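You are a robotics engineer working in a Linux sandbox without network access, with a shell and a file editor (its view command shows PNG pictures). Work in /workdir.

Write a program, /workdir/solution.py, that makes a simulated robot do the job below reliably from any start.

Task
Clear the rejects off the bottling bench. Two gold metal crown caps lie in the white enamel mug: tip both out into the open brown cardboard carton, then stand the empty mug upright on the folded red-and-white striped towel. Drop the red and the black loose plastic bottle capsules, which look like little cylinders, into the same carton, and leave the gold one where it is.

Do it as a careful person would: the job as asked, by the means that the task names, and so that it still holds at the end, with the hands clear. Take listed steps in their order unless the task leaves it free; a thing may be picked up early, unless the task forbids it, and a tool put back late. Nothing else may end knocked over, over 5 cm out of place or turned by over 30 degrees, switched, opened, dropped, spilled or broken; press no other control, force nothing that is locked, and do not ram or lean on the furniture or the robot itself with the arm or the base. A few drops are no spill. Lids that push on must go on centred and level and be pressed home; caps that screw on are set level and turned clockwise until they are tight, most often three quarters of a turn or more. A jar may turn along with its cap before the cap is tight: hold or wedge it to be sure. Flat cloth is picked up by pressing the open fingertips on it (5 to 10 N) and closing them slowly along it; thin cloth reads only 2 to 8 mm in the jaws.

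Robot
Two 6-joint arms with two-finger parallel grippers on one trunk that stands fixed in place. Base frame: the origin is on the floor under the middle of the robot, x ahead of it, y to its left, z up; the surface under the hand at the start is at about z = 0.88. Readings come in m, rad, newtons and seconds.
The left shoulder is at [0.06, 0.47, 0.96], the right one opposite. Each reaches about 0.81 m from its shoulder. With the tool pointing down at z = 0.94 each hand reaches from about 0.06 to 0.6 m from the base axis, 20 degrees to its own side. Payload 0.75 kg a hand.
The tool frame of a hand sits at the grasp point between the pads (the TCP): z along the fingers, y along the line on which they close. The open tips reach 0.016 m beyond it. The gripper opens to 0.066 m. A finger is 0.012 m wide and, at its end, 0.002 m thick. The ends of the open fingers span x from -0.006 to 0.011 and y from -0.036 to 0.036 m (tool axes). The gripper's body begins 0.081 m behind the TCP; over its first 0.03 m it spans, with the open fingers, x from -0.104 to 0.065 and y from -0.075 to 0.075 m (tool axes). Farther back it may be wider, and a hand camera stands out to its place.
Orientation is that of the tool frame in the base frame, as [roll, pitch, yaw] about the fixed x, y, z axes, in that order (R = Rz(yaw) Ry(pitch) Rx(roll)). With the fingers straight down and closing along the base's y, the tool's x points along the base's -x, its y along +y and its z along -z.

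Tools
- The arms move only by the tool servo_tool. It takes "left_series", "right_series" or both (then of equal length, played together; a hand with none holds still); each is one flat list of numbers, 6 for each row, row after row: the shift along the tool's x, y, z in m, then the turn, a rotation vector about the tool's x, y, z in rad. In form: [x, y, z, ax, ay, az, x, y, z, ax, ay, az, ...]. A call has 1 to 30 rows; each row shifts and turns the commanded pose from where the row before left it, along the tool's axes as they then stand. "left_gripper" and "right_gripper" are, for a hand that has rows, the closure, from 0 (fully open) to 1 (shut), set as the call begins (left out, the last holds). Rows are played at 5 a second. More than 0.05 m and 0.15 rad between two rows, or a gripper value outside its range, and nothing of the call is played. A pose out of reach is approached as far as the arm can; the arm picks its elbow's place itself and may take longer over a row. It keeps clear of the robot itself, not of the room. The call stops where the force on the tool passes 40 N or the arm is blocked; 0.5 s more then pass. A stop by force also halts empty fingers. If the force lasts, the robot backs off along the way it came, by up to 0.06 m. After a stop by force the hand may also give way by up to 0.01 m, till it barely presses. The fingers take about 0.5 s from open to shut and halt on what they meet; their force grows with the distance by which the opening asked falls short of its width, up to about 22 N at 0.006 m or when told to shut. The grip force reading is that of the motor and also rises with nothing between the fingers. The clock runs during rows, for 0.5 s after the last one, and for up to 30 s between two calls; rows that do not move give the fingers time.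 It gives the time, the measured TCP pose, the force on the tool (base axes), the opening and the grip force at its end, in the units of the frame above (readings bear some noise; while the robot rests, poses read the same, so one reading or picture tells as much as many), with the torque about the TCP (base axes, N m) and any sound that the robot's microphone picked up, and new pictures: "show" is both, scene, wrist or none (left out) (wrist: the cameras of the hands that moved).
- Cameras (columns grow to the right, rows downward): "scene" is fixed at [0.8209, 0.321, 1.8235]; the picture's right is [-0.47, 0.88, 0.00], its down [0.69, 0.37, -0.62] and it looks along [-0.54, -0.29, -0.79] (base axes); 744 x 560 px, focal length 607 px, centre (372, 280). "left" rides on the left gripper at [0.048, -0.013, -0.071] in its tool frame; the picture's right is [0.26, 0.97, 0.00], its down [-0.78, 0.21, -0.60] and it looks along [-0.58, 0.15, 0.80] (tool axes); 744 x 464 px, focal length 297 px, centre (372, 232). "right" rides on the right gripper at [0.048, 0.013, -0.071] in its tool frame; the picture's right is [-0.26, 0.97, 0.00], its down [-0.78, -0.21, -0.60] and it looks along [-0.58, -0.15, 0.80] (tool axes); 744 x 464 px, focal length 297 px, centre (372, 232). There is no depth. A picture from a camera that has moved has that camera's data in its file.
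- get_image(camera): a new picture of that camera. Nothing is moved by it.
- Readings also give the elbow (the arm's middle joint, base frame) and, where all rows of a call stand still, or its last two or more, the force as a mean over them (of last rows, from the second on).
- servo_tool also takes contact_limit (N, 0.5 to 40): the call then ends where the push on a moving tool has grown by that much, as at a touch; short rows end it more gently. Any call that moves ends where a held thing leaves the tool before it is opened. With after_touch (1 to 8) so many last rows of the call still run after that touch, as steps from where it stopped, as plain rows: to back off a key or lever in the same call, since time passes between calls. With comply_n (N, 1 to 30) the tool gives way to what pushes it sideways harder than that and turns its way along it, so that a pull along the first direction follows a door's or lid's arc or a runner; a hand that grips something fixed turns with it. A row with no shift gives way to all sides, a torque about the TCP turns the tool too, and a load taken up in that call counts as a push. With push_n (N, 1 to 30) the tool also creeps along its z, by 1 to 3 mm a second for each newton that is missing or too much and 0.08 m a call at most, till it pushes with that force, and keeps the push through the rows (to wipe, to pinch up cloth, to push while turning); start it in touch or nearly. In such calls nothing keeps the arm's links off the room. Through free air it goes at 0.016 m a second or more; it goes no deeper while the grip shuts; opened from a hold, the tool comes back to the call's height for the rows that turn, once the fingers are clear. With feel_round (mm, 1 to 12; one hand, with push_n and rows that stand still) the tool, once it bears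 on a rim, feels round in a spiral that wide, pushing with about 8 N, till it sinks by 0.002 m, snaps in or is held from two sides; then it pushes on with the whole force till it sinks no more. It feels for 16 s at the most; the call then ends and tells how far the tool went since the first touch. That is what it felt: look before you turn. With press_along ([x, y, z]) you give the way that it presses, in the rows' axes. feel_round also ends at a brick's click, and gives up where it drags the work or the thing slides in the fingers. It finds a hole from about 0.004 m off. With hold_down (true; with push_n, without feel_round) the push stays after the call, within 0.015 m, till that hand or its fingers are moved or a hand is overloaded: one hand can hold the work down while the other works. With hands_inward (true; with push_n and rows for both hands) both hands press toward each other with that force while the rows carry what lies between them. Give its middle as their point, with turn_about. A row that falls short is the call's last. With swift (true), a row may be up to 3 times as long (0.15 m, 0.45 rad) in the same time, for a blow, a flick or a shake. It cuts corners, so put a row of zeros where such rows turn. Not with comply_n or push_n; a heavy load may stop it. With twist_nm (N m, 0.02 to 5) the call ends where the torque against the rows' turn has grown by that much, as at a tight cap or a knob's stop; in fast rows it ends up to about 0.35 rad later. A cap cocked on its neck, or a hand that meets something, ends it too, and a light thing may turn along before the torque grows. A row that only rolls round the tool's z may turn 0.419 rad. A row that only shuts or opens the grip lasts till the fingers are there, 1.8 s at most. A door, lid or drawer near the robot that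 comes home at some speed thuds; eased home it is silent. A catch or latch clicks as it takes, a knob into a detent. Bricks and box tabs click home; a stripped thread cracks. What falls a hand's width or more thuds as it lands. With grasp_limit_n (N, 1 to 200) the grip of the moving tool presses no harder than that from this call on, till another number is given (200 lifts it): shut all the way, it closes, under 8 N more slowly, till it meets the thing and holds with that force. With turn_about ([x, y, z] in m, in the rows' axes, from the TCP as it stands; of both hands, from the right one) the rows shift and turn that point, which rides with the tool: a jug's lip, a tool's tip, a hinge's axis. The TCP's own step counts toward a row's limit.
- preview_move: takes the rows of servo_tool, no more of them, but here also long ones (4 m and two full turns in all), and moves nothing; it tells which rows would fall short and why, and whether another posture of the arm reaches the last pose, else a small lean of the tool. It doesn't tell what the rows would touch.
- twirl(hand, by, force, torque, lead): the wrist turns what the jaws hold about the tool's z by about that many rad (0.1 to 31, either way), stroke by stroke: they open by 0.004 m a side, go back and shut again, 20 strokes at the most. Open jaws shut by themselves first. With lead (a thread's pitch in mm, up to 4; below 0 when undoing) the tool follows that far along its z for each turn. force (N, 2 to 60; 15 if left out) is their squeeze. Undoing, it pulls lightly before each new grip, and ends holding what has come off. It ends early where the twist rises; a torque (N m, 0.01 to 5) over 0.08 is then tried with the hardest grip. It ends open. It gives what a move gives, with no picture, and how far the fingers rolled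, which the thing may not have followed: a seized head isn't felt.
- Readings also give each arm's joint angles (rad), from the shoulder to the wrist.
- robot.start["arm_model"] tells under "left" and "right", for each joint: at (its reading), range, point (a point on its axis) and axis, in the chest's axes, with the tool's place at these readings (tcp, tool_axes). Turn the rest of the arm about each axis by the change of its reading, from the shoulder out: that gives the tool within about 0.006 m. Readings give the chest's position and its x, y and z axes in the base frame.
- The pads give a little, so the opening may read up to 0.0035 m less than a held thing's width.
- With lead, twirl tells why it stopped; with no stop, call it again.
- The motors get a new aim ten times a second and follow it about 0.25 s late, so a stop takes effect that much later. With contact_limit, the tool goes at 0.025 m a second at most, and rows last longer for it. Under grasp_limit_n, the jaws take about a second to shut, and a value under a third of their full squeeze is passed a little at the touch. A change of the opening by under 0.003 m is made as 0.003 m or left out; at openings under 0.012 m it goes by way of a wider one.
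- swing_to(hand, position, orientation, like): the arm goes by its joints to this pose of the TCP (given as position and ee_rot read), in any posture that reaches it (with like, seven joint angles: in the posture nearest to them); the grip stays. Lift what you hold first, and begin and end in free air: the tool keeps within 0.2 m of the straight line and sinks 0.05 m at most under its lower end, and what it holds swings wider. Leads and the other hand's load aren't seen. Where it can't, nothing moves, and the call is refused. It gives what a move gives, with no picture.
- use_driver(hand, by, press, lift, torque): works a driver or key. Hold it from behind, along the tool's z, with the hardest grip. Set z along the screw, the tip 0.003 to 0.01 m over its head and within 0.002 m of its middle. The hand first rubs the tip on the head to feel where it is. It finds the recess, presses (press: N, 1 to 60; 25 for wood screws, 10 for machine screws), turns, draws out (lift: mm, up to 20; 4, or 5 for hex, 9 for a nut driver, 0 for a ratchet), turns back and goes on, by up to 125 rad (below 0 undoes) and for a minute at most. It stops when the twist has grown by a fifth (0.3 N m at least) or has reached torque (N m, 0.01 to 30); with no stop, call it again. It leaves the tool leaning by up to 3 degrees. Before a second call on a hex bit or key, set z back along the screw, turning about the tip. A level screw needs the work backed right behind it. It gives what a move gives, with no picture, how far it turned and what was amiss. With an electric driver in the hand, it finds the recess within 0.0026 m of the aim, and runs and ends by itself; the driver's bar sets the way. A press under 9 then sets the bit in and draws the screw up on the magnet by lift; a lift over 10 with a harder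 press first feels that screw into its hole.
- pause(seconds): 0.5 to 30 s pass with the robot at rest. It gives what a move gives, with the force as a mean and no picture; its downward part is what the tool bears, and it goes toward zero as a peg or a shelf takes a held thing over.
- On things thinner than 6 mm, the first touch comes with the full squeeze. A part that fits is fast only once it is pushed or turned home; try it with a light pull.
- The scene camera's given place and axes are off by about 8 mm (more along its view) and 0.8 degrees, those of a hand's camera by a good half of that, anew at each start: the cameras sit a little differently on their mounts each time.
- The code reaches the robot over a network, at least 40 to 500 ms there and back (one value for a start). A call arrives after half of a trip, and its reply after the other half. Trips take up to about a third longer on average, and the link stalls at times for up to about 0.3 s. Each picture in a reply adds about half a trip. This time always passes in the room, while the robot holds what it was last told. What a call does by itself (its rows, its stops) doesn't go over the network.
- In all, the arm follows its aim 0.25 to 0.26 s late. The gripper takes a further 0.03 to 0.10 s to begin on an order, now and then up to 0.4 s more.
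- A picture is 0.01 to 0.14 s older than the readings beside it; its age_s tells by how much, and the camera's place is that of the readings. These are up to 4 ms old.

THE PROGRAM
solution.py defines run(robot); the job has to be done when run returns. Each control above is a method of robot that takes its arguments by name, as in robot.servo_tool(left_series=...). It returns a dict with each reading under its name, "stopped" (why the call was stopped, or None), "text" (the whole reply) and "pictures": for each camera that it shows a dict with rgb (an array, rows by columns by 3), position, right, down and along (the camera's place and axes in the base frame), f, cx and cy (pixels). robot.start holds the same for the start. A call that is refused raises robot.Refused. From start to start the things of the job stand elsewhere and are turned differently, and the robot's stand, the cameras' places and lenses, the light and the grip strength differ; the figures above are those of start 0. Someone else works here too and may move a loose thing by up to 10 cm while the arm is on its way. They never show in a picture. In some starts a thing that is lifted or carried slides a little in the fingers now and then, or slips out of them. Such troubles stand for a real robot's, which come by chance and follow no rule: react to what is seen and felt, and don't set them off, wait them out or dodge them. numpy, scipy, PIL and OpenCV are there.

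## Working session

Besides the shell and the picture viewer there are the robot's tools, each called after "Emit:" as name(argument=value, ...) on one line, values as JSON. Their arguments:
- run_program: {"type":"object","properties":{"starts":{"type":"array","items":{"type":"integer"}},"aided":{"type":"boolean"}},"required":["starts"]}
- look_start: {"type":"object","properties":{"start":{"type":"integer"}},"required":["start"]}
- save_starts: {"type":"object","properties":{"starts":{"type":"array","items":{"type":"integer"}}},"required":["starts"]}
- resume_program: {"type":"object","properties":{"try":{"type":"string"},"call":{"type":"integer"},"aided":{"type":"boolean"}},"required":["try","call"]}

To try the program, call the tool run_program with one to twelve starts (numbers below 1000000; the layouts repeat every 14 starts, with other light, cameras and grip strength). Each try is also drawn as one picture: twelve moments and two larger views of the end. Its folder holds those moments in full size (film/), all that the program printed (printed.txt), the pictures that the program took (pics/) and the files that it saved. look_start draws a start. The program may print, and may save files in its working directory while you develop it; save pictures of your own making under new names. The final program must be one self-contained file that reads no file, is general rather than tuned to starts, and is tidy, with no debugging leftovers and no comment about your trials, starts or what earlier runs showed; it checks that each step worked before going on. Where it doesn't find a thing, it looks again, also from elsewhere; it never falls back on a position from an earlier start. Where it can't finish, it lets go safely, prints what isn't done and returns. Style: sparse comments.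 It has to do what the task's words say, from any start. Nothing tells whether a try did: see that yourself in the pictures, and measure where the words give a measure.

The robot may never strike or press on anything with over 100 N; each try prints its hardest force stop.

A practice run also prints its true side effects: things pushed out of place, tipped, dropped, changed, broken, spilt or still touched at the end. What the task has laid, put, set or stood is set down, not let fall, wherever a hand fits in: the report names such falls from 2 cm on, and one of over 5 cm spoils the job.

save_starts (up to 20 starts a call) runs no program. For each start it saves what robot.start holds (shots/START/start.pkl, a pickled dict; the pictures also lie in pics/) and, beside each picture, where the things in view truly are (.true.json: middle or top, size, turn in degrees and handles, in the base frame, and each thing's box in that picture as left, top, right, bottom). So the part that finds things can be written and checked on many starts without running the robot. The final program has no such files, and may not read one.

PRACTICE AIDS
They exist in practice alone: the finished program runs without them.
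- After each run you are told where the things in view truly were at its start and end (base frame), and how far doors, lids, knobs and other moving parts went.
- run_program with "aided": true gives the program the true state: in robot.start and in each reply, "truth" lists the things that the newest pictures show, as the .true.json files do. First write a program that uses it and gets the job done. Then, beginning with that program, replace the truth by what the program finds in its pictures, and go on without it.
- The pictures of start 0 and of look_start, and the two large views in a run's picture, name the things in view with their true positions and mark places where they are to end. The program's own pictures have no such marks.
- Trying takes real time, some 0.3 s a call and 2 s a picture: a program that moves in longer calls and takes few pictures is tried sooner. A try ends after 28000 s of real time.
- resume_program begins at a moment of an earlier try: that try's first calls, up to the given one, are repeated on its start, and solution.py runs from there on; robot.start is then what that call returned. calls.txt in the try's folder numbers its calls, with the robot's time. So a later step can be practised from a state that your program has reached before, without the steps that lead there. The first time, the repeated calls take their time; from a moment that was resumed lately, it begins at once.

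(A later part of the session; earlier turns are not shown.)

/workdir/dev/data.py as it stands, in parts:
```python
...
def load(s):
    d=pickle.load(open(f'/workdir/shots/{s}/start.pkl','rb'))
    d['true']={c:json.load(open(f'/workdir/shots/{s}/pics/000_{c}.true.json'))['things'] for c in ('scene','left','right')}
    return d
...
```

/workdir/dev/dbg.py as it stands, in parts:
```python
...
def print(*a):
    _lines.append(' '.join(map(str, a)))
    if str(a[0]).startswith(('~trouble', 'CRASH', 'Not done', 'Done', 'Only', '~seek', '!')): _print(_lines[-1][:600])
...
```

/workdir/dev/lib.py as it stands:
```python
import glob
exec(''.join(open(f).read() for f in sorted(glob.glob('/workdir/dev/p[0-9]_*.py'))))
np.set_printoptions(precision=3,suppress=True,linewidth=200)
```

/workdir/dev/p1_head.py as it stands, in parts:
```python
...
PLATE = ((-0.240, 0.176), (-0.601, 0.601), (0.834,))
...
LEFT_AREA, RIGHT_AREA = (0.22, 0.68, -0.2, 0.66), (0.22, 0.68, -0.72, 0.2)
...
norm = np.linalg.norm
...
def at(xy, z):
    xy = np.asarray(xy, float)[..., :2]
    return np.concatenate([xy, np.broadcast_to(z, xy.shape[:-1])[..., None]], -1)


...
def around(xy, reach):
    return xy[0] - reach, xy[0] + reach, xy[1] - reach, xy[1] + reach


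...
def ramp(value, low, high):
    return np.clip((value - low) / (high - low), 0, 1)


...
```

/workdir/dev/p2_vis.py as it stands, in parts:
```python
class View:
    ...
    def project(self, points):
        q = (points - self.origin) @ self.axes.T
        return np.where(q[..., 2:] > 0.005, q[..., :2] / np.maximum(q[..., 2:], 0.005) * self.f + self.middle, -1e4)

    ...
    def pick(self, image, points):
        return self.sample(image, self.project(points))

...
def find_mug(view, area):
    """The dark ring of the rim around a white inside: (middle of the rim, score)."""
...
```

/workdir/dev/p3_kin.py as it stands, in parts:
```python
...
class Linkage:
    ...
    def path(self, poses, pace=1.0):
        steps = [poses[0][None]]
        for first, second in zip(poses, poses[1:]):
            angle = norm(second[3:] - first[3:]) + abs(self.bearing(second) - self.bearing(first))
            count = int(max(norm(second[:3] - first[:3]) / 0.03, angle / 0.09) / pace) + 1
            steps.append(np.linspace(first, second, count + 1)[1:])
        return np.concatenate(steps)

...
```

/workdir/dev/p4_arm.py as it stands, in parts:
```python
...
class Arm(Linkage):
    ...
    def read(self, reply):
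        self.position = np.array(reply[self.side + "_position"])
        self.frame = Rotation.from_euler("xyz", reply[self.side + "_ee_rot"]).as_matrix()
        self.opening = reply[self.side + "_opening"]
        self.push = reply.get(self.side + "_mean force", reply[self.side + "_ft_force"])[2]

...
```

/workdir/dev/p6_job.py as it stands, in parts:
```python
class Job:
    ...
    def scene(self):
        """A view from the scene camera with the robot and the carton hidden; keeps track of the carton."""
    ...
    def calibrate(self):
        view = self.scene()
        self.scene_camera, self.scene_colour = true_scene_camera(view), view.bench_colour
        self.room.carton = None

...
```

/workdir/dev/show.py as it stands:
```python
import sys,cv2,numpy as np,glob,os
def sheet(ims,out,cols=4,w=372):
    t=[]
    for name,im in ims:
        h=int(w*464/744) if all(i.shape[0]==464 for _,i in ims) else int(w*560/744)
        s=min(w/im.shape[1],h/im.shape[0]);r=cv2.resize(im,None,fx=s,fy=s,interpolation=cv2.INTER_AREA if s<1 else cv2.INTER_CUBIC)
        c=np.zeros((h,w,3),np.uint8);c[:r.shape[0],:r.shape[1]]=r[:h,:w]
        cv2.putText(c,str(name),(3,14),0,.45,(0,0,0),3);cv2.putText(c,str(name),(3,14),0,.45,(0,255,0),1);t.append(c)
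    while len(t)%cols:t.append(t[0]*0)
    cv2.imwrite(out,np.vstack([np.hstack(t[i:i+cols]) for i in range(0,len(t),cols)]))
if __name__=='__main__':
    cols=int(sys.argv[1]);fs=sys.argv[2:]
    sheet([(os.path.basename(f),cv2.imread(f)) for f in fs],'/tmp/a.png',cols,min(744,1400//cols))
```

Emit:
run_program(starts=[300,301,302,303,304,305,306,307,308,309,310,311])

```text
start 300: the program ran to its end; ended at 217 s after 135 calls; force stops 0; side effects: none; picture: runs/022_start300/film.png
truly, at the start (base frame, m): enamel mug middle [0.458, -0.115, 0.92], turned -90.0 degrees; empty waste carton middle [0.372, 0.158, 0.935], turned 135.0 degrees; crown cap middle [0.458, -0.083, 0.887], turned -90.0 degrees; crown cap middle [0.458, -0.117, 0.887], turned -90.0 degrees; folded tea towel middle [0.399, -0.411, 0.888], turned -44.0 degrees; shrink capsule middle [0.421, 0.415, 0.905], turned -143.0 degrees; shrink capsule middle [0.473, 0.349, 0.905], turned -104.0 degrees; corked bottle middle [0.633, 0.3, 1.03], turned -90.0 degrees; corked bottle middle [0.648, 0.63, 1.03], turned -90.0 degrees; shrink capsule middle [0.648, 0.47, 0.905], turned -90.0 degrees; wooden box lid middle [0.648, -0.45, 0.885], turned -90.0 degrees
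truly, at the end (base frame, m): enamel mug middle [0.398, -0.415, 0.937], turned -145.0 degrees; empty waste carton middle [0.372, 0.158, 0.935], turned 135.0 degrees; crown cap middle [0.375, 0.186, 0.887], turned 129.0 degrees; crown cap middle [0.348, 0.182, 0.891], turned -18.0 degrees; folded tea towel middle [0.399, -0.411, 0.888], turned -44.0 degrees; shrink capsule middle [0.364, 0.152, 0.909], turned -138.0 degrees; shrink capsule middle [0.322, 0.224, 0.902], turned -141.0 degrees; corked bottle middle [0.648, 0.63, 1.03], turned -90.0 degrees; stoppers drawer middle [0.445, -0.59, 0.745], slid to 0.0 (shut 0.0, open 0.315)
truly, parts that move: stoppers drawer slides from 0 (shut) to 315 (open) mm: 0 at the start, 0 to 0 on the way, 0 at the end; bottle labeller crank turns from 0 (shut) to 360 (open) degrees: 0 at the start, 0 to 0 on the way, 0 at the end; sprung label roller slides from 0 (shut) to 22 (open) mm: -0 at the start, -0 to -0 on the way, -0 at the end; labeller roller arm turns from 0 (shut) to 52 (open) degrees: 0 at the start, 0 to 0 on the way, 0 at the end; labeller turntable turns from 0 (shut) to 360 (open) degrees: 0 at the start, 0 to 0 on the way, 0 at the end
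Done.

start 301: the program ran to its end; ended at 203 s after 112 calls; force stops 0; side effects: none; picture: runs/022_start301/film.png
truly, at the start (base frame, m): enamel mug middle [0.349, -0.165, 0.92], turned -90.0 degrees; empty waste carton middle [0.329, 0.086, 0.935], turned 80.0 degrees; crown cap middle [0.349, -0.133, 0.887], turned -90.0 degrees; folded tea towel middle [0.341, -0.502, 0.888], turned -66.0 degrees; shrink capsule middle [0.338, 0.419, 0.905], turned -95.0 degrees; shrink capsule middle [0.387, 0.309, 0.905], turned 158.0 degrees; corked bottle middle [0.539, 0.58, 1.03], turned -90.0 degrees; shrink capsule middle [0.539, 0.42, 0.905], turned -90.0 degrees; corked bottle middle [0.524, 0.25, 1.03], turned -90.0 degrees; wooden box lid middle [0.539, -0.5, 0.885], turned -90.0 degrees; new cork middle [0.531, 0.685, 0.908], turned -34.0 degrees; juice bottle middle [0.539, -0.17, 0.995], turned -90.0 degrees; new cork middle [0.587, 0.685, 0.908], turned 125.0 degrees
truly, at the end (base frame, m): enamel mug middle [0.324, -0.507, 0.937], turned -171.0 degrees; empty waste carton middle [0.329, 0.086, 0.935], turned 80.0 degrees; crown cap middle [0.336, 0.079, 0.887], turned -12.0 degrees; crown cap middle [0.298, 0.026, 0.887], turned 53.0 degrees; folded tea towel middle [0.341, -0.502, 0.888], turned -66.0 degrees; shrink capsule middle [0.3, 0.035, 0.909], turned 148.0 degrees; shrink capsule middle [0.287, 0.127, 0.902], turned 45.0 degrees; corked bottle middle [0.539, 0.58, 1.03], turned -90.0 degrees; wooden box lid middle [0.539, -0.5, 0.885], turned -90.0 degrees; shrink capsule middle [0.539, 0.42, 0.905], turned -90.0 degrees; new cork middle [0.587, 0.685, 0.908], turned 125.0 degrees; cork tray middle [0.559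, 0.73, 0.891], turned -90.0 degrees; wooden box lid middle [0.529, -0.81, 0.905], turned -89.0 degrees; new cork middle [0.587, 0.73, 0.908], turned -9.0 degrees; wooden box lid middle [0.529, -0.81, 0.895], turned -91.0 degrees; house wine bottle middle [0.529, 0.88, 1.03], turned -90.0 degrees
truly, parts that move: stoppers drawer slides from 0 (shut) to 315 (open) mm: 0 at the start, 0 to 0 on the way, 0 at the end; ribbon drawer slides from 0 (shut) to 315 (open) mm: 0 at the start, 0 to 0 on the way, 0 at the end; sprung label roller slides from 0 (shut) to 22 (open) mm: -0 at the start, -0 to -0 on the way, -0 at the end
Done.

start 302: the program ran to its end; ended at 207 s after 114 calls; force stops 0; side effects: none; picture: runs/022_start302/film.png
truly, at the start (base frame, m): enamel mug middle [0.4, -0.242, 0.92], turned -90.0 degrees; empty waste carton middle [0.361, 0.012, 0.935], turned 95.0 degrees; crown cap middle [0.4, -0.21, 0.887], turned -90.0 degrees; crown cap middle [0.4, -0.244, 0.887], turned -90.0 degrees; folded tea towel middle [0.366, -0.46, 0.888], turned 60.0 degrees; shrink capsule middle [0.445, 0.197, 0.905], turned 171.0 degrees; shrink capsule middle [0.367, 0.238, 0.905], turned 99.0 degrees; corked bottle middle [0.59, 0.503, 1.03], turned -90.0 degrees; new cork middle [0.582, 0.608, 0.908], turned -34.0 degrees; shrink capsule middle [0.59, 0.343, 0.905], turned -90.0 degrees; juice bottle middle [0.59, -0.247, 0.995], turned -90.0 degrees; wooden box lid middle [0.59, -0.577, 0.885], turned -90.0 degrees; new cork middle [0.582, 0.653, 0.908], turned -87.0 degrees; corked bottle middle [0.575, 0.173, 1.03], turned -90.0 degrees; new cork middle [0.582, 0.698, 0.908], turned -140.0 degrees; new cork middle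 [0.638, 0.608, 0.908], turned 125.0 degrees
truly, at the end (base frame, m): enamel mug middle [0.354, -0.454, 0.937], turned -148.0 degrees; empty waste carton middle [0.361, 0.012, 0.935], turned 95.0 degrees; crown cap middle [0.338, 0.009, 0.887], turned -96.0 degrees; crown cap middle [0.438, -0.032, 0.9], turned -80.0 degrees; folded tea towel middle [0.366, -0.46, 0.888], turned 60.0 degrees; shrink capsule middle [0.391, -0.026, 0.902], turned -138.0 degrees; shrink capsule middle [0.335, 0.047, 0.909], turned 75.0 degrees; wooden box lid middle [0.59, -0.577, 0.885], turned -90.0 degrees; stoppers drawer middle [0.445, -0.64, 0.745], slid to 0.0 (shut 0.0, open 0.315)
truly, parts that move: stoppers drawer slides from 0 (shut) to 315 (open) mm: 0 at the start, 0 to 0 on the way, 0 at the end; ribbon drawer slides from 0 (shut) to 315 (open) mm: 0 at the start, 0 to 0 on the way, 0 at the end; sprung label roller slides from 0 (shut) to 22 (open) mm: -0 at the start, -0 to -0 on the way, -0 at the end; labeller roller arm turns from 0 (shut) to 52 (open) degrees: 0 at the start, 0 to 0 on the way, 0 at the end; labeller turntable turns from 0 (shut) to 360 (open) degrees: 0 at the start, 0 to 0 on the way, 0 at the end
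Done.

start 303: the program ran to its end; ended at 256 s after 146 calls; force stops 0; side effects: none; picture: runs/022_start303/film.png
truly, at the start (base frame, m): enamel mug middle [0.45, -0.271, 0.92], turned -90.0 degrees; empty waste carton middle [0.428, -0.042, 0.935], turned 83.0 degrees; crown cap middle [0.45, -0.239, 0.887], turned -90.0 degrees; folded tea towel middle [0.452, -0.556, 0.888], turned 140.0 degrees; shrink capsule middle [0.475, 0.28, 0.905], turned -34.0 degrees; shrink capsule middle [0.535, 0.266, 0.905], turned -78.0 degrees; corked bottle middle [0.64, 0.474, 1.03], turned -90.0 degrees; new cork middle [0.632, 0.579, 0.908], turned -34.0 degrees; juice bottle middle [0.64, -0.276, 0.995], turned -90.0 degrees; new cork middle [0.632, 0.624, 0.908], turned -87.0 degrees; shrink capsule middle [0.64, 0.314, 0.905], turned -90.0 degrees
truly, at the end (base frame, m): enamel mug middle [0.46, -0.543, 0.937], turned -154.0 degrees; empty waste carton middle [0.428, -0.042, 0.935], turned 83.0 degrees; crown cap middle [0.419, -0.036, 0.887], turned 38.0 degrees; crown cap middle [0.369, -0.068, 0.887], turned -108.0 degrees; folded tea towel middle [0.452, -0.556, 0.888], turned 140.0 degrees; shrink capsule middle [0.45, -0.008, 0.909], turned -58.0 degrees; shrink capsule middle [0.426, 0.048, 0.902], turned -113.0 degrees; corked bottle middle [0.64, 0.474, 1.03], turned -90.0 degrees; house wine bottle middle [0.63, 0.774, 1.03], turned -90.0 degrees
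truly, parts that move: cloths drawer slides from 0 (shut) to 315 (open) mm: 0 at the start, 0 to 0 on the way, 0 at the end; sprung label roller slides from 0 (shut) to 22 (open) mm: -0 at the start, -0 to -0 on the way, -0 at the end; ribbon drawer slides from 0 (shut) to 315 (open) mm: 0 at the start, 0 to 0 on the way, 0 at the end; labeller roller arm turns from 0 (shut) to 52 (open) degrees: 0 at the start, 0 to 0 on the way, 0 at the end; labeller turntable turns from 0 (shut) to 360 (open) degrees: 0 at the start, 0 to 0 on the way, 0 at the end; bottle labeller crank turns from 0 (shut) to 360 (open) degrees: 0 at the start, 0 to 0 on the way, 0 at the end
~seek mug [ 0.22 -0.58]
~seek mug [ 0.22  -0.582]
~seek mug (0.3, -0.3)
~seek mug (0.42, -0.3)
~seek mug (0.54, -0.3)
~seek mug (0.3, -0.46)
~seek mug (0.42, -0.46)
~seek mug (0.54, -0.46)
~seek black capsule [0.217 0.503]
~seek black capsule [0.217 0.503]
Done.

start 304: the program ran to its end; ended at 224 s after 118 calls; force stops 0; side effects: none; picture: runs/022_start304/film.png
truly, at the start (base frame, m): enamel mug middle [0.37, -0.215, 0.92], turned -90.0 degrees; empty waste carton middle [0.364, -0.02, 0.935], turned 179.0 degrees; crown cap middle [0.37, -0.183, 0.887], turned -90.0 degrees; folded tea towel middle [0.343, -0.542, 0.888], turned 15.0 degrees; shrink capsule middle [0.424, 0.24, 0.905], turned -24.0 degrees; shrink capsule middle [0.342, 0.35, 0.905], turned -96.0 degrees; corked bottle middle [0.56, 0.53, 1.03], turned -90.0 degrees; shrink capsule middle [0.56, 0.37, 0.905], turned -90.0 degrees; wooden box lid middle [0.56, -0.55, 0.885], turned -90.0 degrees; new cork middle [0.552, 0.635, 0.908], turned -34.0 degrees; corked bottle middle [0.545, 0.2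, 1.03], turned -90.0 degrees; juice bottle middle [0.56, -0.22, 0.995], turned -90.0 degrees; new cork middle [0.552, 0.68, 0.908], turned -87.0 degrees; new cork middle [0.608, 0.635, 0.908], turned 125.0 degrees; new cork middle [0.552, 0.725, 0.908], turned -140.0 degrees; cork tray middle [0.58, 0.68, 0.891], turned -90.0 degrees
truly, at the end (base frame, m): enamel mug middle [0.336, -0.551, 0.937], turned -170.0 degrees; empty waste carton middle [0.364, -0.02, 0.935], turned 179.0 degrees; crown cap middle [0.356, -0.001, 0.887], turned -39.0 degrees; crown cap middle [0.456, -0.016, 0.887], turned -58.0 degrees; folded tea towel middle [0.343, -0.542, 0.888], turned 15.0 degrees; shrink capsule middle [0.377, -0.052, 0.902], turned 23.0 degrees; shrink capsule middle [0.283, 0.016, 0.902], turned -110.0 degrees; corked bottle middle [0.56, 0.53, 1.03], turned -90.0 degrees; wooden box lid middle [0.56, -0.55, 0.885], turned -90.0 degrees; house wine bottle middle [0.55, 0.83, 1.03], turned -90.0 degrees; cork tray middle [0.58, 0.68, 0.891], turned -90.0 degrees; new cork middle [0.608, 0.635, 0.908], turned 125.0 degrees; new cork middle [0.608, 0.68, 0.908], turned -9.0 degrees; shrink capsule middle [0.56, 0.37, 0.905], turned -90.0 degrees; new cork middle [0.608, 0.725, 0.908], turned -105.0 degrees; stoppers drawer middle [0.445, -0.69, 0.745], slid to 0.0 (shut 0.0, open 0.315)
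truly, parts that move: ribbon drawer slides from 0 (shut) to 315 (open) mm: 0 at the start, 0 to 0 on the way, 0 at the end; sprung label roller slides from 0 (shut) to 22 (open) mm: -0 at the start, -0 to -0 on the way, -0 at the end; labeller roller arm turns from 0 (shut) to 52 (open) degrees: 0 at the start, 0 to 0 on the way, 0 at the end; stoppers drawer slides from 0 (shut) to 315 (open) mm: 0 at the start, 0 to 0 on the way, 0 at the end
~seek black capsule [0.203 0.464]
~seek black capsule [0.203 0.464]
Done.

start 305: the program ran to its end; ended at 183 s after 104 calls; force stops 0; side effects: none; picture: runs/022_start305/film.png
truly, at the start (base frame, m): enamel mug middle [0.4, -0.152, 0.92], turned -90.0 degrees; empty waste carton middle [0.375, 0.12, 0.935], turned -62.0 degrees; crown cap middle [0.4, -0.12, 0.887], turned -90.0 degrees; crown cap middle [0.4, -0.154, 0.887], turned -90.0 degrees; folded tea towel middle [0.41, -0.389, 0.888], turned -91.0 degrees; shrink capsule middle [0.451, 0.34, 0.905], turned 156.0 degrees; shrink capsule middle [0.382, 0.44, 0.905], turned -75.0 degrees; corked bottle middle [0.59, 0.593, 1.03], turned -90.0 degrees; corked bottle middle [0.575, 0.263, 1.03], turned -90.0 degrees; shrink capsule middle [0.59, 0.433, 0.905], turned -90.0 degrees; wooden box lid middle [0.59, -0.487, 0.885], turned -90.0 degrees; new cork middle [0.582, 0.698, 0.908], turned -34.0 degrees; ribbon drawer middle [0.445, 0.37, 0.745], slid to 0.0 (shut 0.0, open 0.315)
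truly, at the end (base frame, m): enamel mug middle [0.4, -0.398, 0.937], turned -139.0 degrees; empty waste carton middle [0.375, 0.12, 0.935], turned -62.0 degrees; crown cap middle [0.359, 0.013, 0.887], turned 168.0 degrees; crown cap middle [0.465, 0.089, 0.887], turned 95.0 degrees; folded tea towel middle [0.41, -0.389, 0.888], turned -91.0 degrees; shrink capsule middle [0.373, 0.116, 0.909], turned -159.0 degrees; shrink capsule middle [0.355, 0.161, 0.909], turned -117.0 degrees; corked bottle middle [0.59, 0.593, 1.03], turned -90.0 degrees; wooden box lid middle [0.59, -0.487, 0.885], turned -90.0 degrees; shrink capsule middle [0.59, 0.433, 0.905], turned -90.0 degrees; new cork middle [0.582, 0.743, 0.908], turned -87.0 degrees; stoppers drawer middle [0.445, -0.59, 0.745], slid to 0.0 (shut 0.0, open 0.315); new cork middle [0.582, 0.788, 0.908], turned -140.0 degrees; wooden box lid middle [0.58, -0.797, 0.905], turned -89.0 degrees; wooden box lid middle [0.58, -0.797, 0.895], turned -91.0 degrees
truly, parts that move: ribbon drawer slides from 0 (shut) to 315 (open) mm: 0 at the start, 0 to 0 on the way, 0 at the end; stoppers drawer slides from 0 (shut) to 315 (open) mm: 0 at the start, 0 to 0 on the way, 0 at the end; sprung label roller slides from 0 (shut) to 22 (open) mm: -0 at the start, -0 to -0 on the way, -0 at the end; labeller roller arm turns from 0 (shut) to 52 (open) degrees: 0 at the start, 0 to 0 on the way, 0 at the end; labeller turntable turns from 0 (shut) to 360 (open) degrees: 0 at the start, 0 to 0 on the way, 0 at the end
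Done.

start 306: the program ran to its end; ended at 198 s after 119 calls; force stops 0; side effects: none; picture: runs/022_start306/film.png
truly, at the start (base frame, m): enamel mug middle [0.45, -0.214, 0.92], turned -90.0 degrees; empty waste carton middle [0.392, -0.034, 0.935], turned 175.0 degrees; crown cap middle [0.45, -0.182, 0.887], turned -90.0 degrees; folded tea towel middle [0.453, -0.526, 0.888], turned 60.0 degrees; shrink capsule middle [0.424, 0.376, 0.905], turned 54.0 degrees; shrink capsule middle [0.5, 0.35, 0.905], turned 2.0 degrees; corked bottle middle [0.64, 0.531, 1.03], turned -90.0 degrees; shrink capsule middle [0.64, 0.371, 0.905], turned -90.0 degrees; wooden box lid middle [0.64, -0.549, 0.885], turned -90.0 degrees; new cork middle [0.632, 0.636, 0.908], turned -34.0 degrees; corked bottle middle [0.625, 0.201, 1.03], turned -90.0 degrees
truly, at the end (base frame, m): enamel mug middle [0.449, -0.535, 0.937], turned -161.0 degrees; empty waste carton middle [0.392, -0.034, 0.935], turned 175.0 degrees; crown cap middle [0.489, -0.082, 0.887], turned -118.0 degrees; crown cap middle [0.312, 0.013, 0.887], turned 4.0 degrees; folded tea towel middle [0.453, -0.526, 0.888], turned 60.0 degrees; shrink capsule middle [0.366, -0.002, 0.902], turned 43.0 degrees; shrink capsule middle [0.321, -0.074, 0.902], turned -35.0 degrees; corked bottle middle [0.64, 0.531, 1.03], turned -90.0 degrees; wooden box lid middle [0.64, -0.549, 0.885], turned -90.0 degrees
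truly, parts that move: cloths drawer slides from 0 (shut) to 315 (open) mm: 0 at the start, 0 to 0 on the way, 0 at the end; ribbon drawer slides from 0 (shut) to 315 (open) mm: 0 at the start, 0 to 0 on the way, 0 at the end; sprung label roller slides from 0 (shut) to 22 (open) mm: -0 at the start, -0 to -0 on the way, -0 at the end; labeller roller arm turns from 0 (shut) to 52 (open) degrees: 0 at the start, 0 to 0 on the way, 0 at the end
Done.

start 307: the program ran to its end; ended at 176 s after 99 calls; force stops 0; side effects: none; picture: runs/022_start307/film.png
truly, at the start (base frame, m): enamel mug middle [0.4, -0.082, 0.92], turned -90.0 degrees; empty waste carton middle [0.434, 0.136, 0.935], turned 91.0 degrees; crown cap middle [0.4, -0.05, 0.887], turned -90.0 degrees; folded tea towel middle [0.343, -0.386, 0.888], turned 37.0 degrees; shrink capsule middle [0.4, 0.363, 0.905], turned -53.0 degrees; shrink capsule middle [0.37, 0.486, 0.905], turned -49.0 degrees; corked bottle middle [0.575, 0.333, 1.03], turned -90.0 degrees; shrink capsule middle [0.59, 0.503, 0.905], turned -90.0 degrees; corked bottle middle [0.59, 0.663, 1.03], turned -90.0 degrees; wooden box lid middle [0.59, -0.417, 0.885], turned -90.0 degrees
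truly, at the end (base frame, m): enamel mug middle [0.332, -0.389, 0.937], turned -145.0 degrees; empty waste carton middle [0.434, 0.136, 0.935], turned 91.0 degrees; crown cap middle [0.423, 0.028, 0.899], turned -6.0 degrees; crown cap middle [0.438, 0.137, 0.887], turned -158.0 degrees; folded tea towel middle [0.343, -0.386, 0.888], turned 37.0 degrees; shrink capsule middle [0.409, 0.095, 0.902], turned -13.0 degrees; shrink capsule middle [0.453, 0.096, 0.909], turned -94.0 degrees; corked bottle middle [0.59, 0.663, 1.03], turned -90.0 degrees; shrink capsule middle [0.59, 0.503, 0.905], turned -90.0 degrees; wooden box lid middle [0.58, -0.727, 0.905], turned -89.0 degrees; wooden box lid middle [0.58, -0.727, 0.895], turned -91.0 degrees; corked bottle middle [0.575, 0.333, 1.03], turned -90.0 degrees; wooden box lid middle [0.58, -0.727, 0.885], turned -89.0 degrees; stoppers drawer middle [0.445, -0.59, 0.745], slid to 0.0 (shut 0.0, open 0.315); wooden box lid middle [0.59, -0.417, 0.885], turned -90.0 degrees
truly, parts that move: stoppers drawer slides from 0 (shut) to 315 (open) mm: 0 at the start, 0 to 0 on the way, 0 at the end; sprung label roller slides from 0 (shut) to 22 (open) mm: -0 at the start, -0 to -0 on the way, -0 at the end; labeller roller arm turns from 0 (shut) to 52 (open) degrees: 0 at the start, 0 to 0 on the way, 0 at the end; cloths drawer slides from 0 (shut) to 315 (open) mm: 0 at the start, 0 to 0 on the way, 0 at the end; bottle labeller crank turns from 0 (shut) to 360 (open) degrees: 0 at the start, 0 to 0 on the way, 0 at the end; corks drawer slides from 0 (shut) to 315 (open) mm: 0 at the start, 0 to 0 on the way, 0 at the end; labeller turntable turns from 0 (shut) to 360 (open) degrees: 0 at the start, 0 to 0 on the way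, 0 at the end
Done.

start 308: the program ran to its end; ended at 221 s after 104 calls; force stops 0; side effects: none; picture: runs/022_start308/film.png
truly, at the start (base frame, m): enamel mug middle [0.339, -0.165, 0.92], turned -90.0 degrees; empty waste carton middle [0.338, 0.059, 0.935], turned -177.0 degrees; crown cap middle [0.339, -0.133, 0.887], turned -90.0 degrees; folded tea towel middle [0.328, -0.448, 0.888], turned -17.0 degrees; shrink capsule middle [0.277, 0.397, 0.905], turned 156.0 degrees; shrink capsule middle [0.444, 0.337, 0.905], turned -2.0 degrees; corked bottle middle [0.529, 0.58, 1.03], turned -90.0 degrees; shrink capsule middle [0.529, 0.42, 0.905], turned -90.0 degrees; corked bottle middle [0.514, 0.25, 1.03], turned -90.0 degrees; wooden box lid middle [0.529, -0.5, 0.885], turned -90.0 degrees; new cork middle [0.521, 0.685, 0.908], turned -34.0 degrees; juice bottle middle [0.529, -0.17, 0.995], turned -90.0 degrees; new cork middle [0.577, 0.685, 0.908], turned 125.0 degrees
truly, at the end (base frame, m): enamel mug middle [0.316, -0.453, 0.937], turned -151.0 degrees; empty waste carton middle [0.338, 0.059, 0.935], turned -177.0 degrees; crown cap middle [0.262, -0.01, 0.887], turned -75.0 degrees; crown cap middle [0.316, 0.042, 0.887], turned -171.0 degrees; folded tea towel middle [0.328, -0.448, 0.888], turned -17.0 degrees; shrink capsule middle [0.376, 0.085, 0.902], turned 124.0 degrees; shrink capsule middle [0.255, 0.065, 0.902], turned -117.0 degrees; corked bottle middle [0.529, 0.58, 1.03], turned -90.0 degrees; wooden box lid middle [0.529, -0.5, 0.885], turned -90.0 degrees; new cork middle [0.577, 0.685, 0.908], turned 125.0 degrees; wooden box lid middle [0.519, -0.81, 0.905], turned -89.0 degrees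; cork tray middle [0.549, 0.73, 0.891], turned -90.0 degrees; wooden box lid middle [0.519, -0.81, 0.895], turned -91.0 degrees; wooden box lid middle [0.519, -0.81, 0.885], turned -89.0 degrees; new cork middle [0.577, 0.73, 0.908], turned -9.0 degrees; house wine bottle middle [0.519, 0.88, 1.03], turned -90.0 degrees
truly, parts that move: stoppers drawer slides from 0 (shut) to 315 (open) mm: 0 at the start, 0 to 0 on the way, 0 at the end; ribbon drawer slides from 0 (shut) to 315 (open) mm: 0 at the start, 0 to 0 on the way, 0 at the end; corks drawer slides from 0 (shut) to 315 (open) mm: 0 at the start, 0 to 0 on the way, 0 at the end; sprung label roller slides from 0 (shut) to 22 (open) mm: -0 at the start, -0 to -0 on the way, -0 at the end; labeller roller arm turns from 0 (shut) to 52 (open) degrees: 0 at the start, 0 to 0 on the way, 0 at the end
Done.

start 309: the program ran to its end; ended at 193 s after 111 calls; force stops 0; side effects: none; picture: runs/022_start309/film.png
truly, at the start (base frame, m): enamel mug middle [0.4, -0.174, 0.92], turned -90.0 degrees; empty waste carton middle [0.354, 0.087, 0.935], turned 173.0 degrees; crown cap middle [0.4, -0.142, 0.887], turned -90.0 degrees; crown cap middle [0.4, -0.176, 0.887], turned -90.0 degrees; folded tea towel middle [0.36, -0.433, 0.888], turned 34.0 degrees; shrink capsule middle [0.371, 0.227, 0.905], turned 157.0 degrees; shrink capsule middle [0.496, 0.37, 0.905], turned 108.0 degrees; corked bottle middle [0.59, 0.571, 1.03], turned -90.0 degrees; shrink capsule middle [0.59, 0.411, 0.905], turned -90.0 degrees; corked bottle middle [0.575, 0.241, 1.03], turned -90.0 degrees; wooden box lid middle [0.59, -0.509, 0.885], turned -90.0 degrees; new cork middle [0.582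, 0.676, 0.908], turned -34.0 degrees
truly, at the end (base frame, m): enamel mug middle [0.345, -0.43, 0.937], turned -146.0 degrees; empty waste carton middle [0.354, 0.087, 0.935], turned 173.0 degrees; crown cap middle [0.246, 0.035, 0.887], turned -111.0 degrees; crown cap middle [0.254, 0.053, 0.893], turned -156.0 degrees; folded tea towel middle [0.36, -0.433, 0.888], turned 34.0 degrees; shrink capsule middle [0.348, 0.131, 0.902], turned 175.0 degrees; shrink capsule middle [0.426, 0.116, 0.902], turned -171.0 degrees; corked bottle middle [0.59, 0.571, 1.03], turned -90.0 degrees; wooden box lid middle [0.59, -0.509, 0.885], turned -90.0 degrees; shrink capsule middle [0.59, 0.411, 0.905], turned -90.0 degrees; corks drawer middle [0.445, 0.69, 0.745], slid to 0.0 (shut 0.0, open 0.315); stoppers drawer middle [0.445, -0.69, 0.745], slid to 0.0 (shut 0.0, open 0.315); cork tray middle [0.61, 0.721, 0.891], turned -90.0 degrees
truly, parts that move: corks drawer slides from 0 (shut) to 315 (open) mm: 0 at the start, 0 to 0 on the way, 0 at the end; stoppers drawer slides from 0 (shut) to 315 (open) mm: 0 at the start, 0 to 0 on the way, 0 at the end; cloths drawer slides from 0 (shut) to 315 (open) mm: 0 at the start, 0 to 0 on the way, 0 at the end; ribbon drawer slides from 0 (shut) to 315 (open) mm: 0 at the start, 0 to 0 on the way, 0 at the end; sprung label roller slides from 0 (shut) to 22 (open) mm: -0 at the start, -0 to -0 on the way, -0 at the end; labeller roller arm turns from 0 (shut) to 52 (open) degrees: 0 at the start, 0 to 0 on the way, 0 at the end
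Only one cap is in sight in the carton; the other may lie under it.
Done.

start 310: the program ran to its end; ended at 207 s after 113 calls; force stops 0; side effects: none; picture: runs/022_start310/film.png
truly, at the start (base frame, m): enamel mug middle [0.383, -0.165, 0.92], turned -90.0 degrees; empty waste carton middle [0.394, 0.025, 0.935], turned 176.0 degrees; crown cap middle [0.383, -0.133, 0.887], turned -90.0 degrees; folded tea towel middle [0.39, -0.468, 0.888], turned 176.0 degrees; shrink capsule middle [0.352, 0.327, 0.905], turned 123.0 degrees; shrink capsule middle [0.417, 0.249, 0.905], turned -9.0 degrees; corked bottle middle [0.573, 0.58, 1.03], turned -90.0 degrees; shrink capsule middle [0.573, 0.42, 0.905], turned -90.0 degrees; corked bottle middle [0.558, 0.25, 1.03], turned -90.0 degrees; wooden box lid middle [0.573, -0.5, 0.885], turned -90.0 degrees; new cork middle [0.565, 0.685, 0.908], turned -34.0 degrees; juice bottle middle [0.573, -0.17, 0.995], turned -90.0 degrees
truly, at the end (base frame, m): enamel mug middle [0.381, -0.478, 0.937], turned -161.0 degrees; empty waste carton middle [0.394, 0.025, 0.935], turned 177.0 degrees; crown cap middle [0.359, -0.038, 0.892], turned 146.0 degrees; crown cap middle [0.381, -0.035, 0.887], turned -137.0 degrees; folded tea towel middle [0.39, -0.468, 0.888], turned 176.0 degrees; shrink capsule middle [0.361, 0.049, 0.902], turned 45.0 degrees; shrink capsule middle [0.308, 0.041, 0.902], turned -52.0 degrees; corked bottle middle [0.573, 0.58, 1.03], turned -90.0 degrees; wooden box lid middle [0.573, -0.5, 0.885], turned -90.0 degrees; shrink capsule middle [0.573, 0.42, 0.905], turned -90.0 degrees; new cork middle [0.621, 0.685, 0.908], turned 125.0 degrees; cork tray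 middle [0.593, 0.73, 0.891], turned -90.0 degrees; wooden box lid middle [0.563, -0.81, 0.905], turned -89.0 degrees; wooden box lid middle [0.563, -0.81, 0.895], turned -91.0 degrees; house wine bottle middle [0.563, 0.88, 1.03], turned -90.0 degrees; wooden box lid middle [0.563, -0.81, 0.885], turned -89.0 degrees
truly, parts that move: cloths drawer slides from 0 (shut) to 315 (open) mm: 0 at the start, 0 to 0 on the way, 0 at the end; stoppers drawer slides from 0 (shut) to 315 (open) mm: 0 at the start, 0 to 0 on the way, 0 at the end; ribbon drawer slides from 0 (shut) to 315 (open) mm: 0 at the start, 0 to 0 on the way, 0 at the end; sprung label roller slides from 0 (shut) to 22 (open) mm: -0 at the start, -0 to -0 on the way, -0 at the end
Only one cap is in sight in the carton; the other may lie under it.
Done.

start 311: the program ran to its end; ended at 267 s after 116 calls; force stops 0; side effects: none; picture: runs/022_start311/film.png
truly, at the start (base frame, m): enamel mug middle [0.4, -0.183, 0.92], turned -90.0 degrees; empty waste carton middle [0.52, 0.069, 0.935], turned 168.0 degrees; crown cap middle [0.4, -0.151, 0.887], turned -90.0 degrees; folded tea towel middle [0.346, -0.461, 0.888], turned 41.0 degrees; shrink capsule middle [0.378, 0.236, 0.905], turned -104.0 degrees; shrink capsule middle [0.41, 0.321, 0.905], turned 47.0 degrees; corked bottle middle [0.59, 0.562, 1.03], turned -90.0 degrees; shrink capsule middle [0.59, 0.402, 0.905], turned -90.0 degrees; wooden box lid middle [0.59, -0.518, 0.885], turned -90.0 degrees; corked bottle middle [0.575, 0.232, 1.03], turned -90.0 degrees; new cork middle [0.582, 0.667, 0.908], turned -34.0 degrees; new cork middle [0.582, 0.712, 0.908], turned -87.0 degrees; juice bottle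 middle [0.59, -0.188, 0.995], turned -90.0 degrees
truly, at the end (base frame, m): enamel mug middle [0.4, -0.183, 0.92], turned -90.0 degrees; empty waste carton middle [0.52, 0.069, 0.935], turned 168.0 degrees; crown cap middle [0.4, -0.151, 0.887], turned -90.0 degrees; crown cap middle [0.4, -0.185, 0.887], turned -90.0 degrees; folded tea towel middle [0.346, -0.461, 0.888], turned 41.0 degrees; shrink capsule middle [0.485, 0.108, 0.902], turned -149.0 degrees; shrink capsule middle [0.594, 0.093, 0.902], turned -108.0 degrees; corked bottle middle [0.59, 0.562, 1.03], turned -90.0 degrees; wooden box lid middle [0.59, -0.518, 0.885], turned -90.0 degrees; stoppers drawer middle [0.445, -0.69, 0.745], slid to 0.0 (shut 0.0, open 0.315)
truly, parts that move: stoppers drawer slides from 0 (shut) to 315 (open) mm: 0 at the start, 0 to 0 on the way, 0 at the end; corks drawer slides from 0 (shut) to 315 (open) mm: 0 at the start, 0 to 0 on the way, 0 at the end; cloths drawer slides from 0 (shut) to 315 (open) mm: 0 at the start, 0 to 0 on the way, 0 at the end; sprung label roller slides from 0 (shut) to 22 (open) mm: -0 at the start, -0 to -0 on the way, -0 at the end; labeller roller arm turns from 0 (shut) to 52 (open) degrees: 0 at the start, 0 to 0 on the way, 0 at the end; bottle labeller crank turns from 0 (shut) to 360 (open) degrees: 0 at the start, 0 to 0 on the way, 0 at the end; labeller turntable turns from 0 (shut) to 360 (open) degrees: 0 at the start, 0 to 0 on the way, 0 at the end
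~seek mug [ 0.356 -0.54 ]
~seek mug [ 0.356 -0.54 ]
~trouble: there is no clear way to the mug's rim
~trouble: there is no clear way to the mug's rim
~trouble: there is no clear way to the mug's rim
~trouble: there is no clear way to the mug's rim
~trouble: none is in sight there
~trouble: none is in sight there
~trouble: none is in sight there
~trouble: none is in sight there
Not done: emptying the mug and standing it on the towel (there is no clear way to the mug's rim).
Not done: seeing the caps in the carton (none is in sight there).
```

```bash
cd /workdir; grep "^~" runs/022_start311/log.txt | head -24 | cut -c1-420; echo; grep "^~" runs/022_start303/log.txt | head -6 | cut -c1-420; python3 dev/show.py 2 $(ls runs/022_start311/pics/*_scene.png | sed -n 3p) $(ls runs/022_start303/pics/*_scene.png | sed -n 3p)
```

```text
~carton Box(xy=array([0.512, 0.057]), yaw=2.9059732045705586, score=0.736225833733116)
~carton Box(xy=array([0.527, 0.075]), yaw=2.923426497090502, score=0.7390565075087204)
~survey Box(xy=array([ 0.349, -0.465]), yaw=0.6806784082777885, score=0.2912507951259613) [[0.604, -0.182], [0.584, 0.262], [0.6, 0.582], [0.416, -0.218], [0.596, -0.078]] {'mug': [array([ 0.356, -0.54 ])], 'red': [array([0.381, 0.248])], 'black': [array([0.419, 0.328]), array([ 0.38 , -0.128])]}
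~seek mug [ 0.356 -0.54 ]
~survey Box(xy=array([ 0.349, -0.465]), yaw=0.6806784082777885, score=0.29701662063598633) [[0.604, -0.182], [0.584, 0.262], [0.6, 0.582], [0.416, -0.218], [0.596, -0.078]] {'mug': [array([ 0.356, -0.54 ])], 'red': [array([0.381, 0.248])], 'black': [array([0.419, 0.328]), array([ 0.38 , -0.128])]}
~seek mug [ 0.356 -0.54 ]
~mug [ 0.399 -0.18   0.949] 0.72 0.65 [ 0.204 -0.352  1.189]
~mug [ 0.406 -0.185  0.955] 0.76 0.82 [ 0.259 -0.282  1.221]
~handle [ 0.087 -0.996  0.   ] gold 0.12765476728422956
~towel Box(xy=array([ 0.406, -0.185]), yaw=0.0, score=0.0) 0.079
~trouble: there is no clear way to the mug's rim
~survey Box(xy=array([ 0.351, -0.466]), yaw=0.7330382858376184, score=0.5279430747032166) [[0.604, -0.186], [0.584, 0.262], [0.6, 0.582], [0.596, -0.082], [0.416, -0.218]] {'mug': [array([ 0.406, -0.168])], 'red': [array([0.381, 0.248])], 'black': [array([0.419, 0.328])]}
~mug [ 0.406 -0.183  0.953] 0.81 0.86 [ 0.236 -0.299  1.187]
~handle [ 0.087 -0.996  0.   ] gold 0.042630385487528344
~towel Box(xy=array([ 0.406, -0.183]), yaw=0.0, score=0.0) 0.079
~trouble: there is no clear way to the mug's rim
~survey Box(xy=array([ 0.351, -0.466]), yaw=0.7330382858376184, score=0.5385847687721252) [[0.604, -0.186], [0.584, 0.262], [0.6, 0.582], [0.596, -0.082], [0.416, -0.218]] {'mug': [array([ 0.406, -0.168])], 'red': [array([0.381, 0.248])], 'black': [array([0.419, 0.328])]}
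~mug [ 0.406 -0.183  0.953] 0.81 0.86 [ 0.235 -0.299  1.187]
~handle [ 0.087 -0.996  0.   ] gold 0.0426605504587156
~towel Box(xy=array([ 0.406, -0.183]), yaw=0.0, score=0.0) 0.079
~trouble: there is no clear way to the mug's rim
~survey Box(xy=array([ 0.351, -0.466]), yaw=0.7330382858376184, score=0.5445033311843872) [[0.604, -0.182], [0.584, 0.262], [0.6, 0.582], [0.596, -0.078], [0.416, -0.218]] {'mug': [array([ 0.406, -0.168])], 'red': [array([0.381, 0.248])], 'black': [array([0.419, 0.328])]}
~mug [ 0.406 -0.184  0.953] 0.81 0.85 [ 0.235 -0.298  1.188]
~handle [ 0.087 -0.996  0.   ] gold 0.04321975760347588

~carton Box(xy=array([ 0.448, -0.007]), yaw=1.4486232791552933, score=0.6655776612460612)
~carton Box(xy=array([ 0.448, -0.007]), yaw=1.4486232791552933, score=0.6687976098639387)
~survey Box(xy=array([ 0.474, -0.541]), yaw=0.8901179185171081, score=0.6716532707214355) [[0.652, 0.194], [0.664, -0.242], [0.664, 0.538], [0.66, -0.126]] {'mug': [array([ 0.22, -0.58])], 'red': [array([0.495, 0.347])], 'black': [array([0.216, 0.496]), array([0.558, 0.325]), array([0.23 , 0.451])]}
~seek mug [ 0.22 -0.58]
~survey Box(xy=array([ 0.474, -0.541]), yaw=0.8901179185171081, score=0.6408206224441528) [[0.652, 0.194], [0.664, -0.242], [0.664, 0.538], [0.66, -0.126]] {'mug': [array([ 0.22 , -0.582])], 'red': [array([0.495, 0.347])], 'black': [array([0.217, 0.503]), array([0.558, 0.325]), array([0.23 , 0.451])]}
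~seek mug [ 0.22  -0.582]
```

View /tmp/a.png

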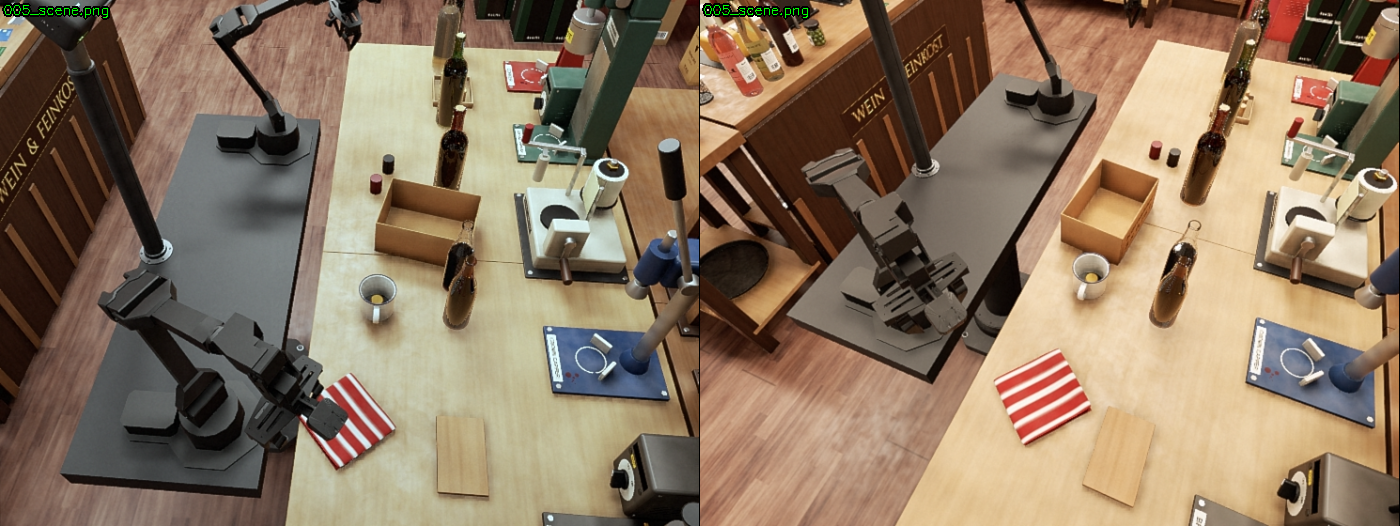

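```bash
cd /workdir; cat > dev/t_sv2.py <<'E'
import sys,time,glob; sys.path.insert(0,'/workdir/dev')
import lib; from lib import *; from runs import *; import data
lib.print=lambda *a:None
def jobs(pats=('/workdir/runs/01[589]*','/workdir/runs/02[2-9]*')):
    for run in sorted(f for p in pats for f in glob.glob(p)):
        s=int(run.split('start')[1])
        start,log=pickle.load(open(run+'/log.pkl','rb'))
        o=[o for n,k,o in log[:3] if 'left_position' in o]
        if len(o)<2: continue
        start['pictures']={c:pic(f'{run}/pics/000_{c}.png') for c in ('left','right','scene')}
        sc=sorted(glob.glob(f'{run}/pics/*_scene.png'))[1:3]
        class R(Fake):
            def get_image(s,camera): return {'pictures':{'scene':pic(sc[s.k])}}
        r=R(start); r.k=0
        job=Job(r); job.park=lambda arm:None
        def parked(job=job,r=r,o=o):
            r.k=1; job.left.read(o[-1]); job.right.read(o[-1])
        yield s,job,parked
if __name__=='__main__':
    fe=lib.fit_edges; sh=[]
    def spy(*a):
        r=fe(*a); sh.append(r[1]); return r
    lib.fit_edges=spy
    for s,job,parked in jobs():
        job.calibrate(); parked(); v=job.scene()
        m=np.array(data.get(s,'enamel mug')[0]['centre'][:2])+[0,.016]; c=np.array(data.get(s,'empty waste carton')[0]['centre'][:2])
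        r1,s1=find_mug(v,around(m,0.05)); r,sc=find_mug(v,RIGHT_AREA)
        print(s,f'plate {sh[-1]:.2f} carton {norm(job.room.carton.xy-c)*1000:.0f} mug {norm(r1[:2]-m)*1000:.0f} {s1:.2f}', '' if norm(r-r1)<0.01 else f'FALSE {r[:2]} {sc:.2f}', end=' | ' if s%2 else '\n')
E
python3 dev/t_sv2.py
```

```text
137 plate 0.98 carton 4 mug 3 0.61  | 138 plate 0.97 carton 1 mug 7 0.65 
139 plate 0.95 carton 8 mug 8 0.49  | 140 plate 0.96 carton 2 mug 2 0.45 
200 plate 0.96 carton 0 mug 4 0.58 
201 plate 0.86 carton 7 mug 4 0.49  | 202 plate 0.95 carton 2 mug 7 0.64 
203 plate 0.91 carton 3 mug 8 0.47  | 204 plate 0.97 carton 3 mug 7 0.38 
205 plate 0.96 carton 3 mug 4 0.37  | 206 plate 0.64 carton 5 mug 13 0.26 
207 plate 0.97 carton 5 mug 6 0.47  | 208 plate 0.95 carton 1 mug 8 0.60 
209 plate 0.97 carton 4 mug 6 0.43  | 210 plate 0.87 carton 10 mug 12 0.59 
211 plate 0.98 carton 2 mug 6 0.71  | 205 plate 0.96 carton 3 mug 4 0.37  | 212 plate 0.89 carton 13 mug 8 0.70 
213 plate 0.28 carton 18 mug 22 0.26  | 214 plate 0.86 carton 1 mug 4 0.57 
215 plate 0.93 carton 6 mug 6 0.34  | 216 plate 0.97 carton 2 mug 4 0.60 
300 plate 0.85 carton 4 mug 8 0.61 
301 plate 0.26 carton 12 mug 10 0.46  | 302 plate 0.95 carton 3 mug 6 0.90 
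303 plate 0.17 carton 40 mug 48 0.20 FALSE [ 0.22 -0.58] 0.23 | 304 plate 0.53 carton 4 mug 9 0.38 
305 plate 0.98 carton 2 mug 3 0.57  | 306 plate 0.94 carton 7 mug 10 0.34 
307 plate 0.98 carton 4 mug 6 0.73  | 308 plate 0.94 carton 1 mug 9 0.61 
309 plate 0.82 carton 7 mug 12 0.74  | 310 plate 0.95 carton 2 mug 12 0.45 
311 plate 0.92 carton 9 mug 6 0.34 FALSE [ 0.356 -0.54 ] 0.40 | 
```

```bash
cd /workdir; cat > /tmp/t.py <<'E'
import sys; sys.path.insert(0,'/workdir/dev')
from t_sv2 import *; from show import sheet
ims=[]
for s,job,parked in jobs():
    if s not in (213,301,303): continue
    v=job.scene(); p=job.robot.get_image('scene')['pictures']['scene']
    im=p['rgb'][...,::-1].copy()
    corners=np.array(np.meshgrid(*PLATE)).reshape(3,-1).T
    cv2.polylines(im,[cv2.convexHull(np.int32(v.project(corners)))],True,(0,255,0),1)
    plate = ramp(ndimage.gaussian_filter(v.blue - v.red, 1), 0.08, 0.24) * ramp(v.light, -2.4, -1.8)
    m=np.uint8(np.dstack([plate*255,plate*255,np.maximum(plate*255,(1-v.free)*120)]))
    cv2.polylines(m,[cv2.convexHull(np.int32(v.project(corners)))],True,(0,255,0),1)
    ims+=[(s,im),(s,m)]
    c=at(np.array([[-0.1,0.2],[0,0.2],[0.1,0.2],[-0.1,-0.2],[0.1,-0.2]]),0.834); print(s,v.bench_colour,v.pick(v.blue-v.red,c),v.pick(v.light,c))
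sheet(ims[::2]+ims[1::2],'/tmp/a.png',3,460)
E
python3 /tmp/t.py
```

```text
213 [237.62  210.127 174.373] [0.145 0.135 0.12  0.077 0.075] [-0.391 -0.524 -0.711 -0.725 -0.674]
301 [246.732 208.598 168.167] [ 0.113  0.111  0.109  0.112 -0.071] [-0.497 -0.579 -0.728 -0.664 -1.761]
303 [233.28  205.609 167.69 ] [ 0.118  0.107  0.095  0.102 -0.113] [-0.44  -0.53  -0.736 -0.681 -1.981]
```

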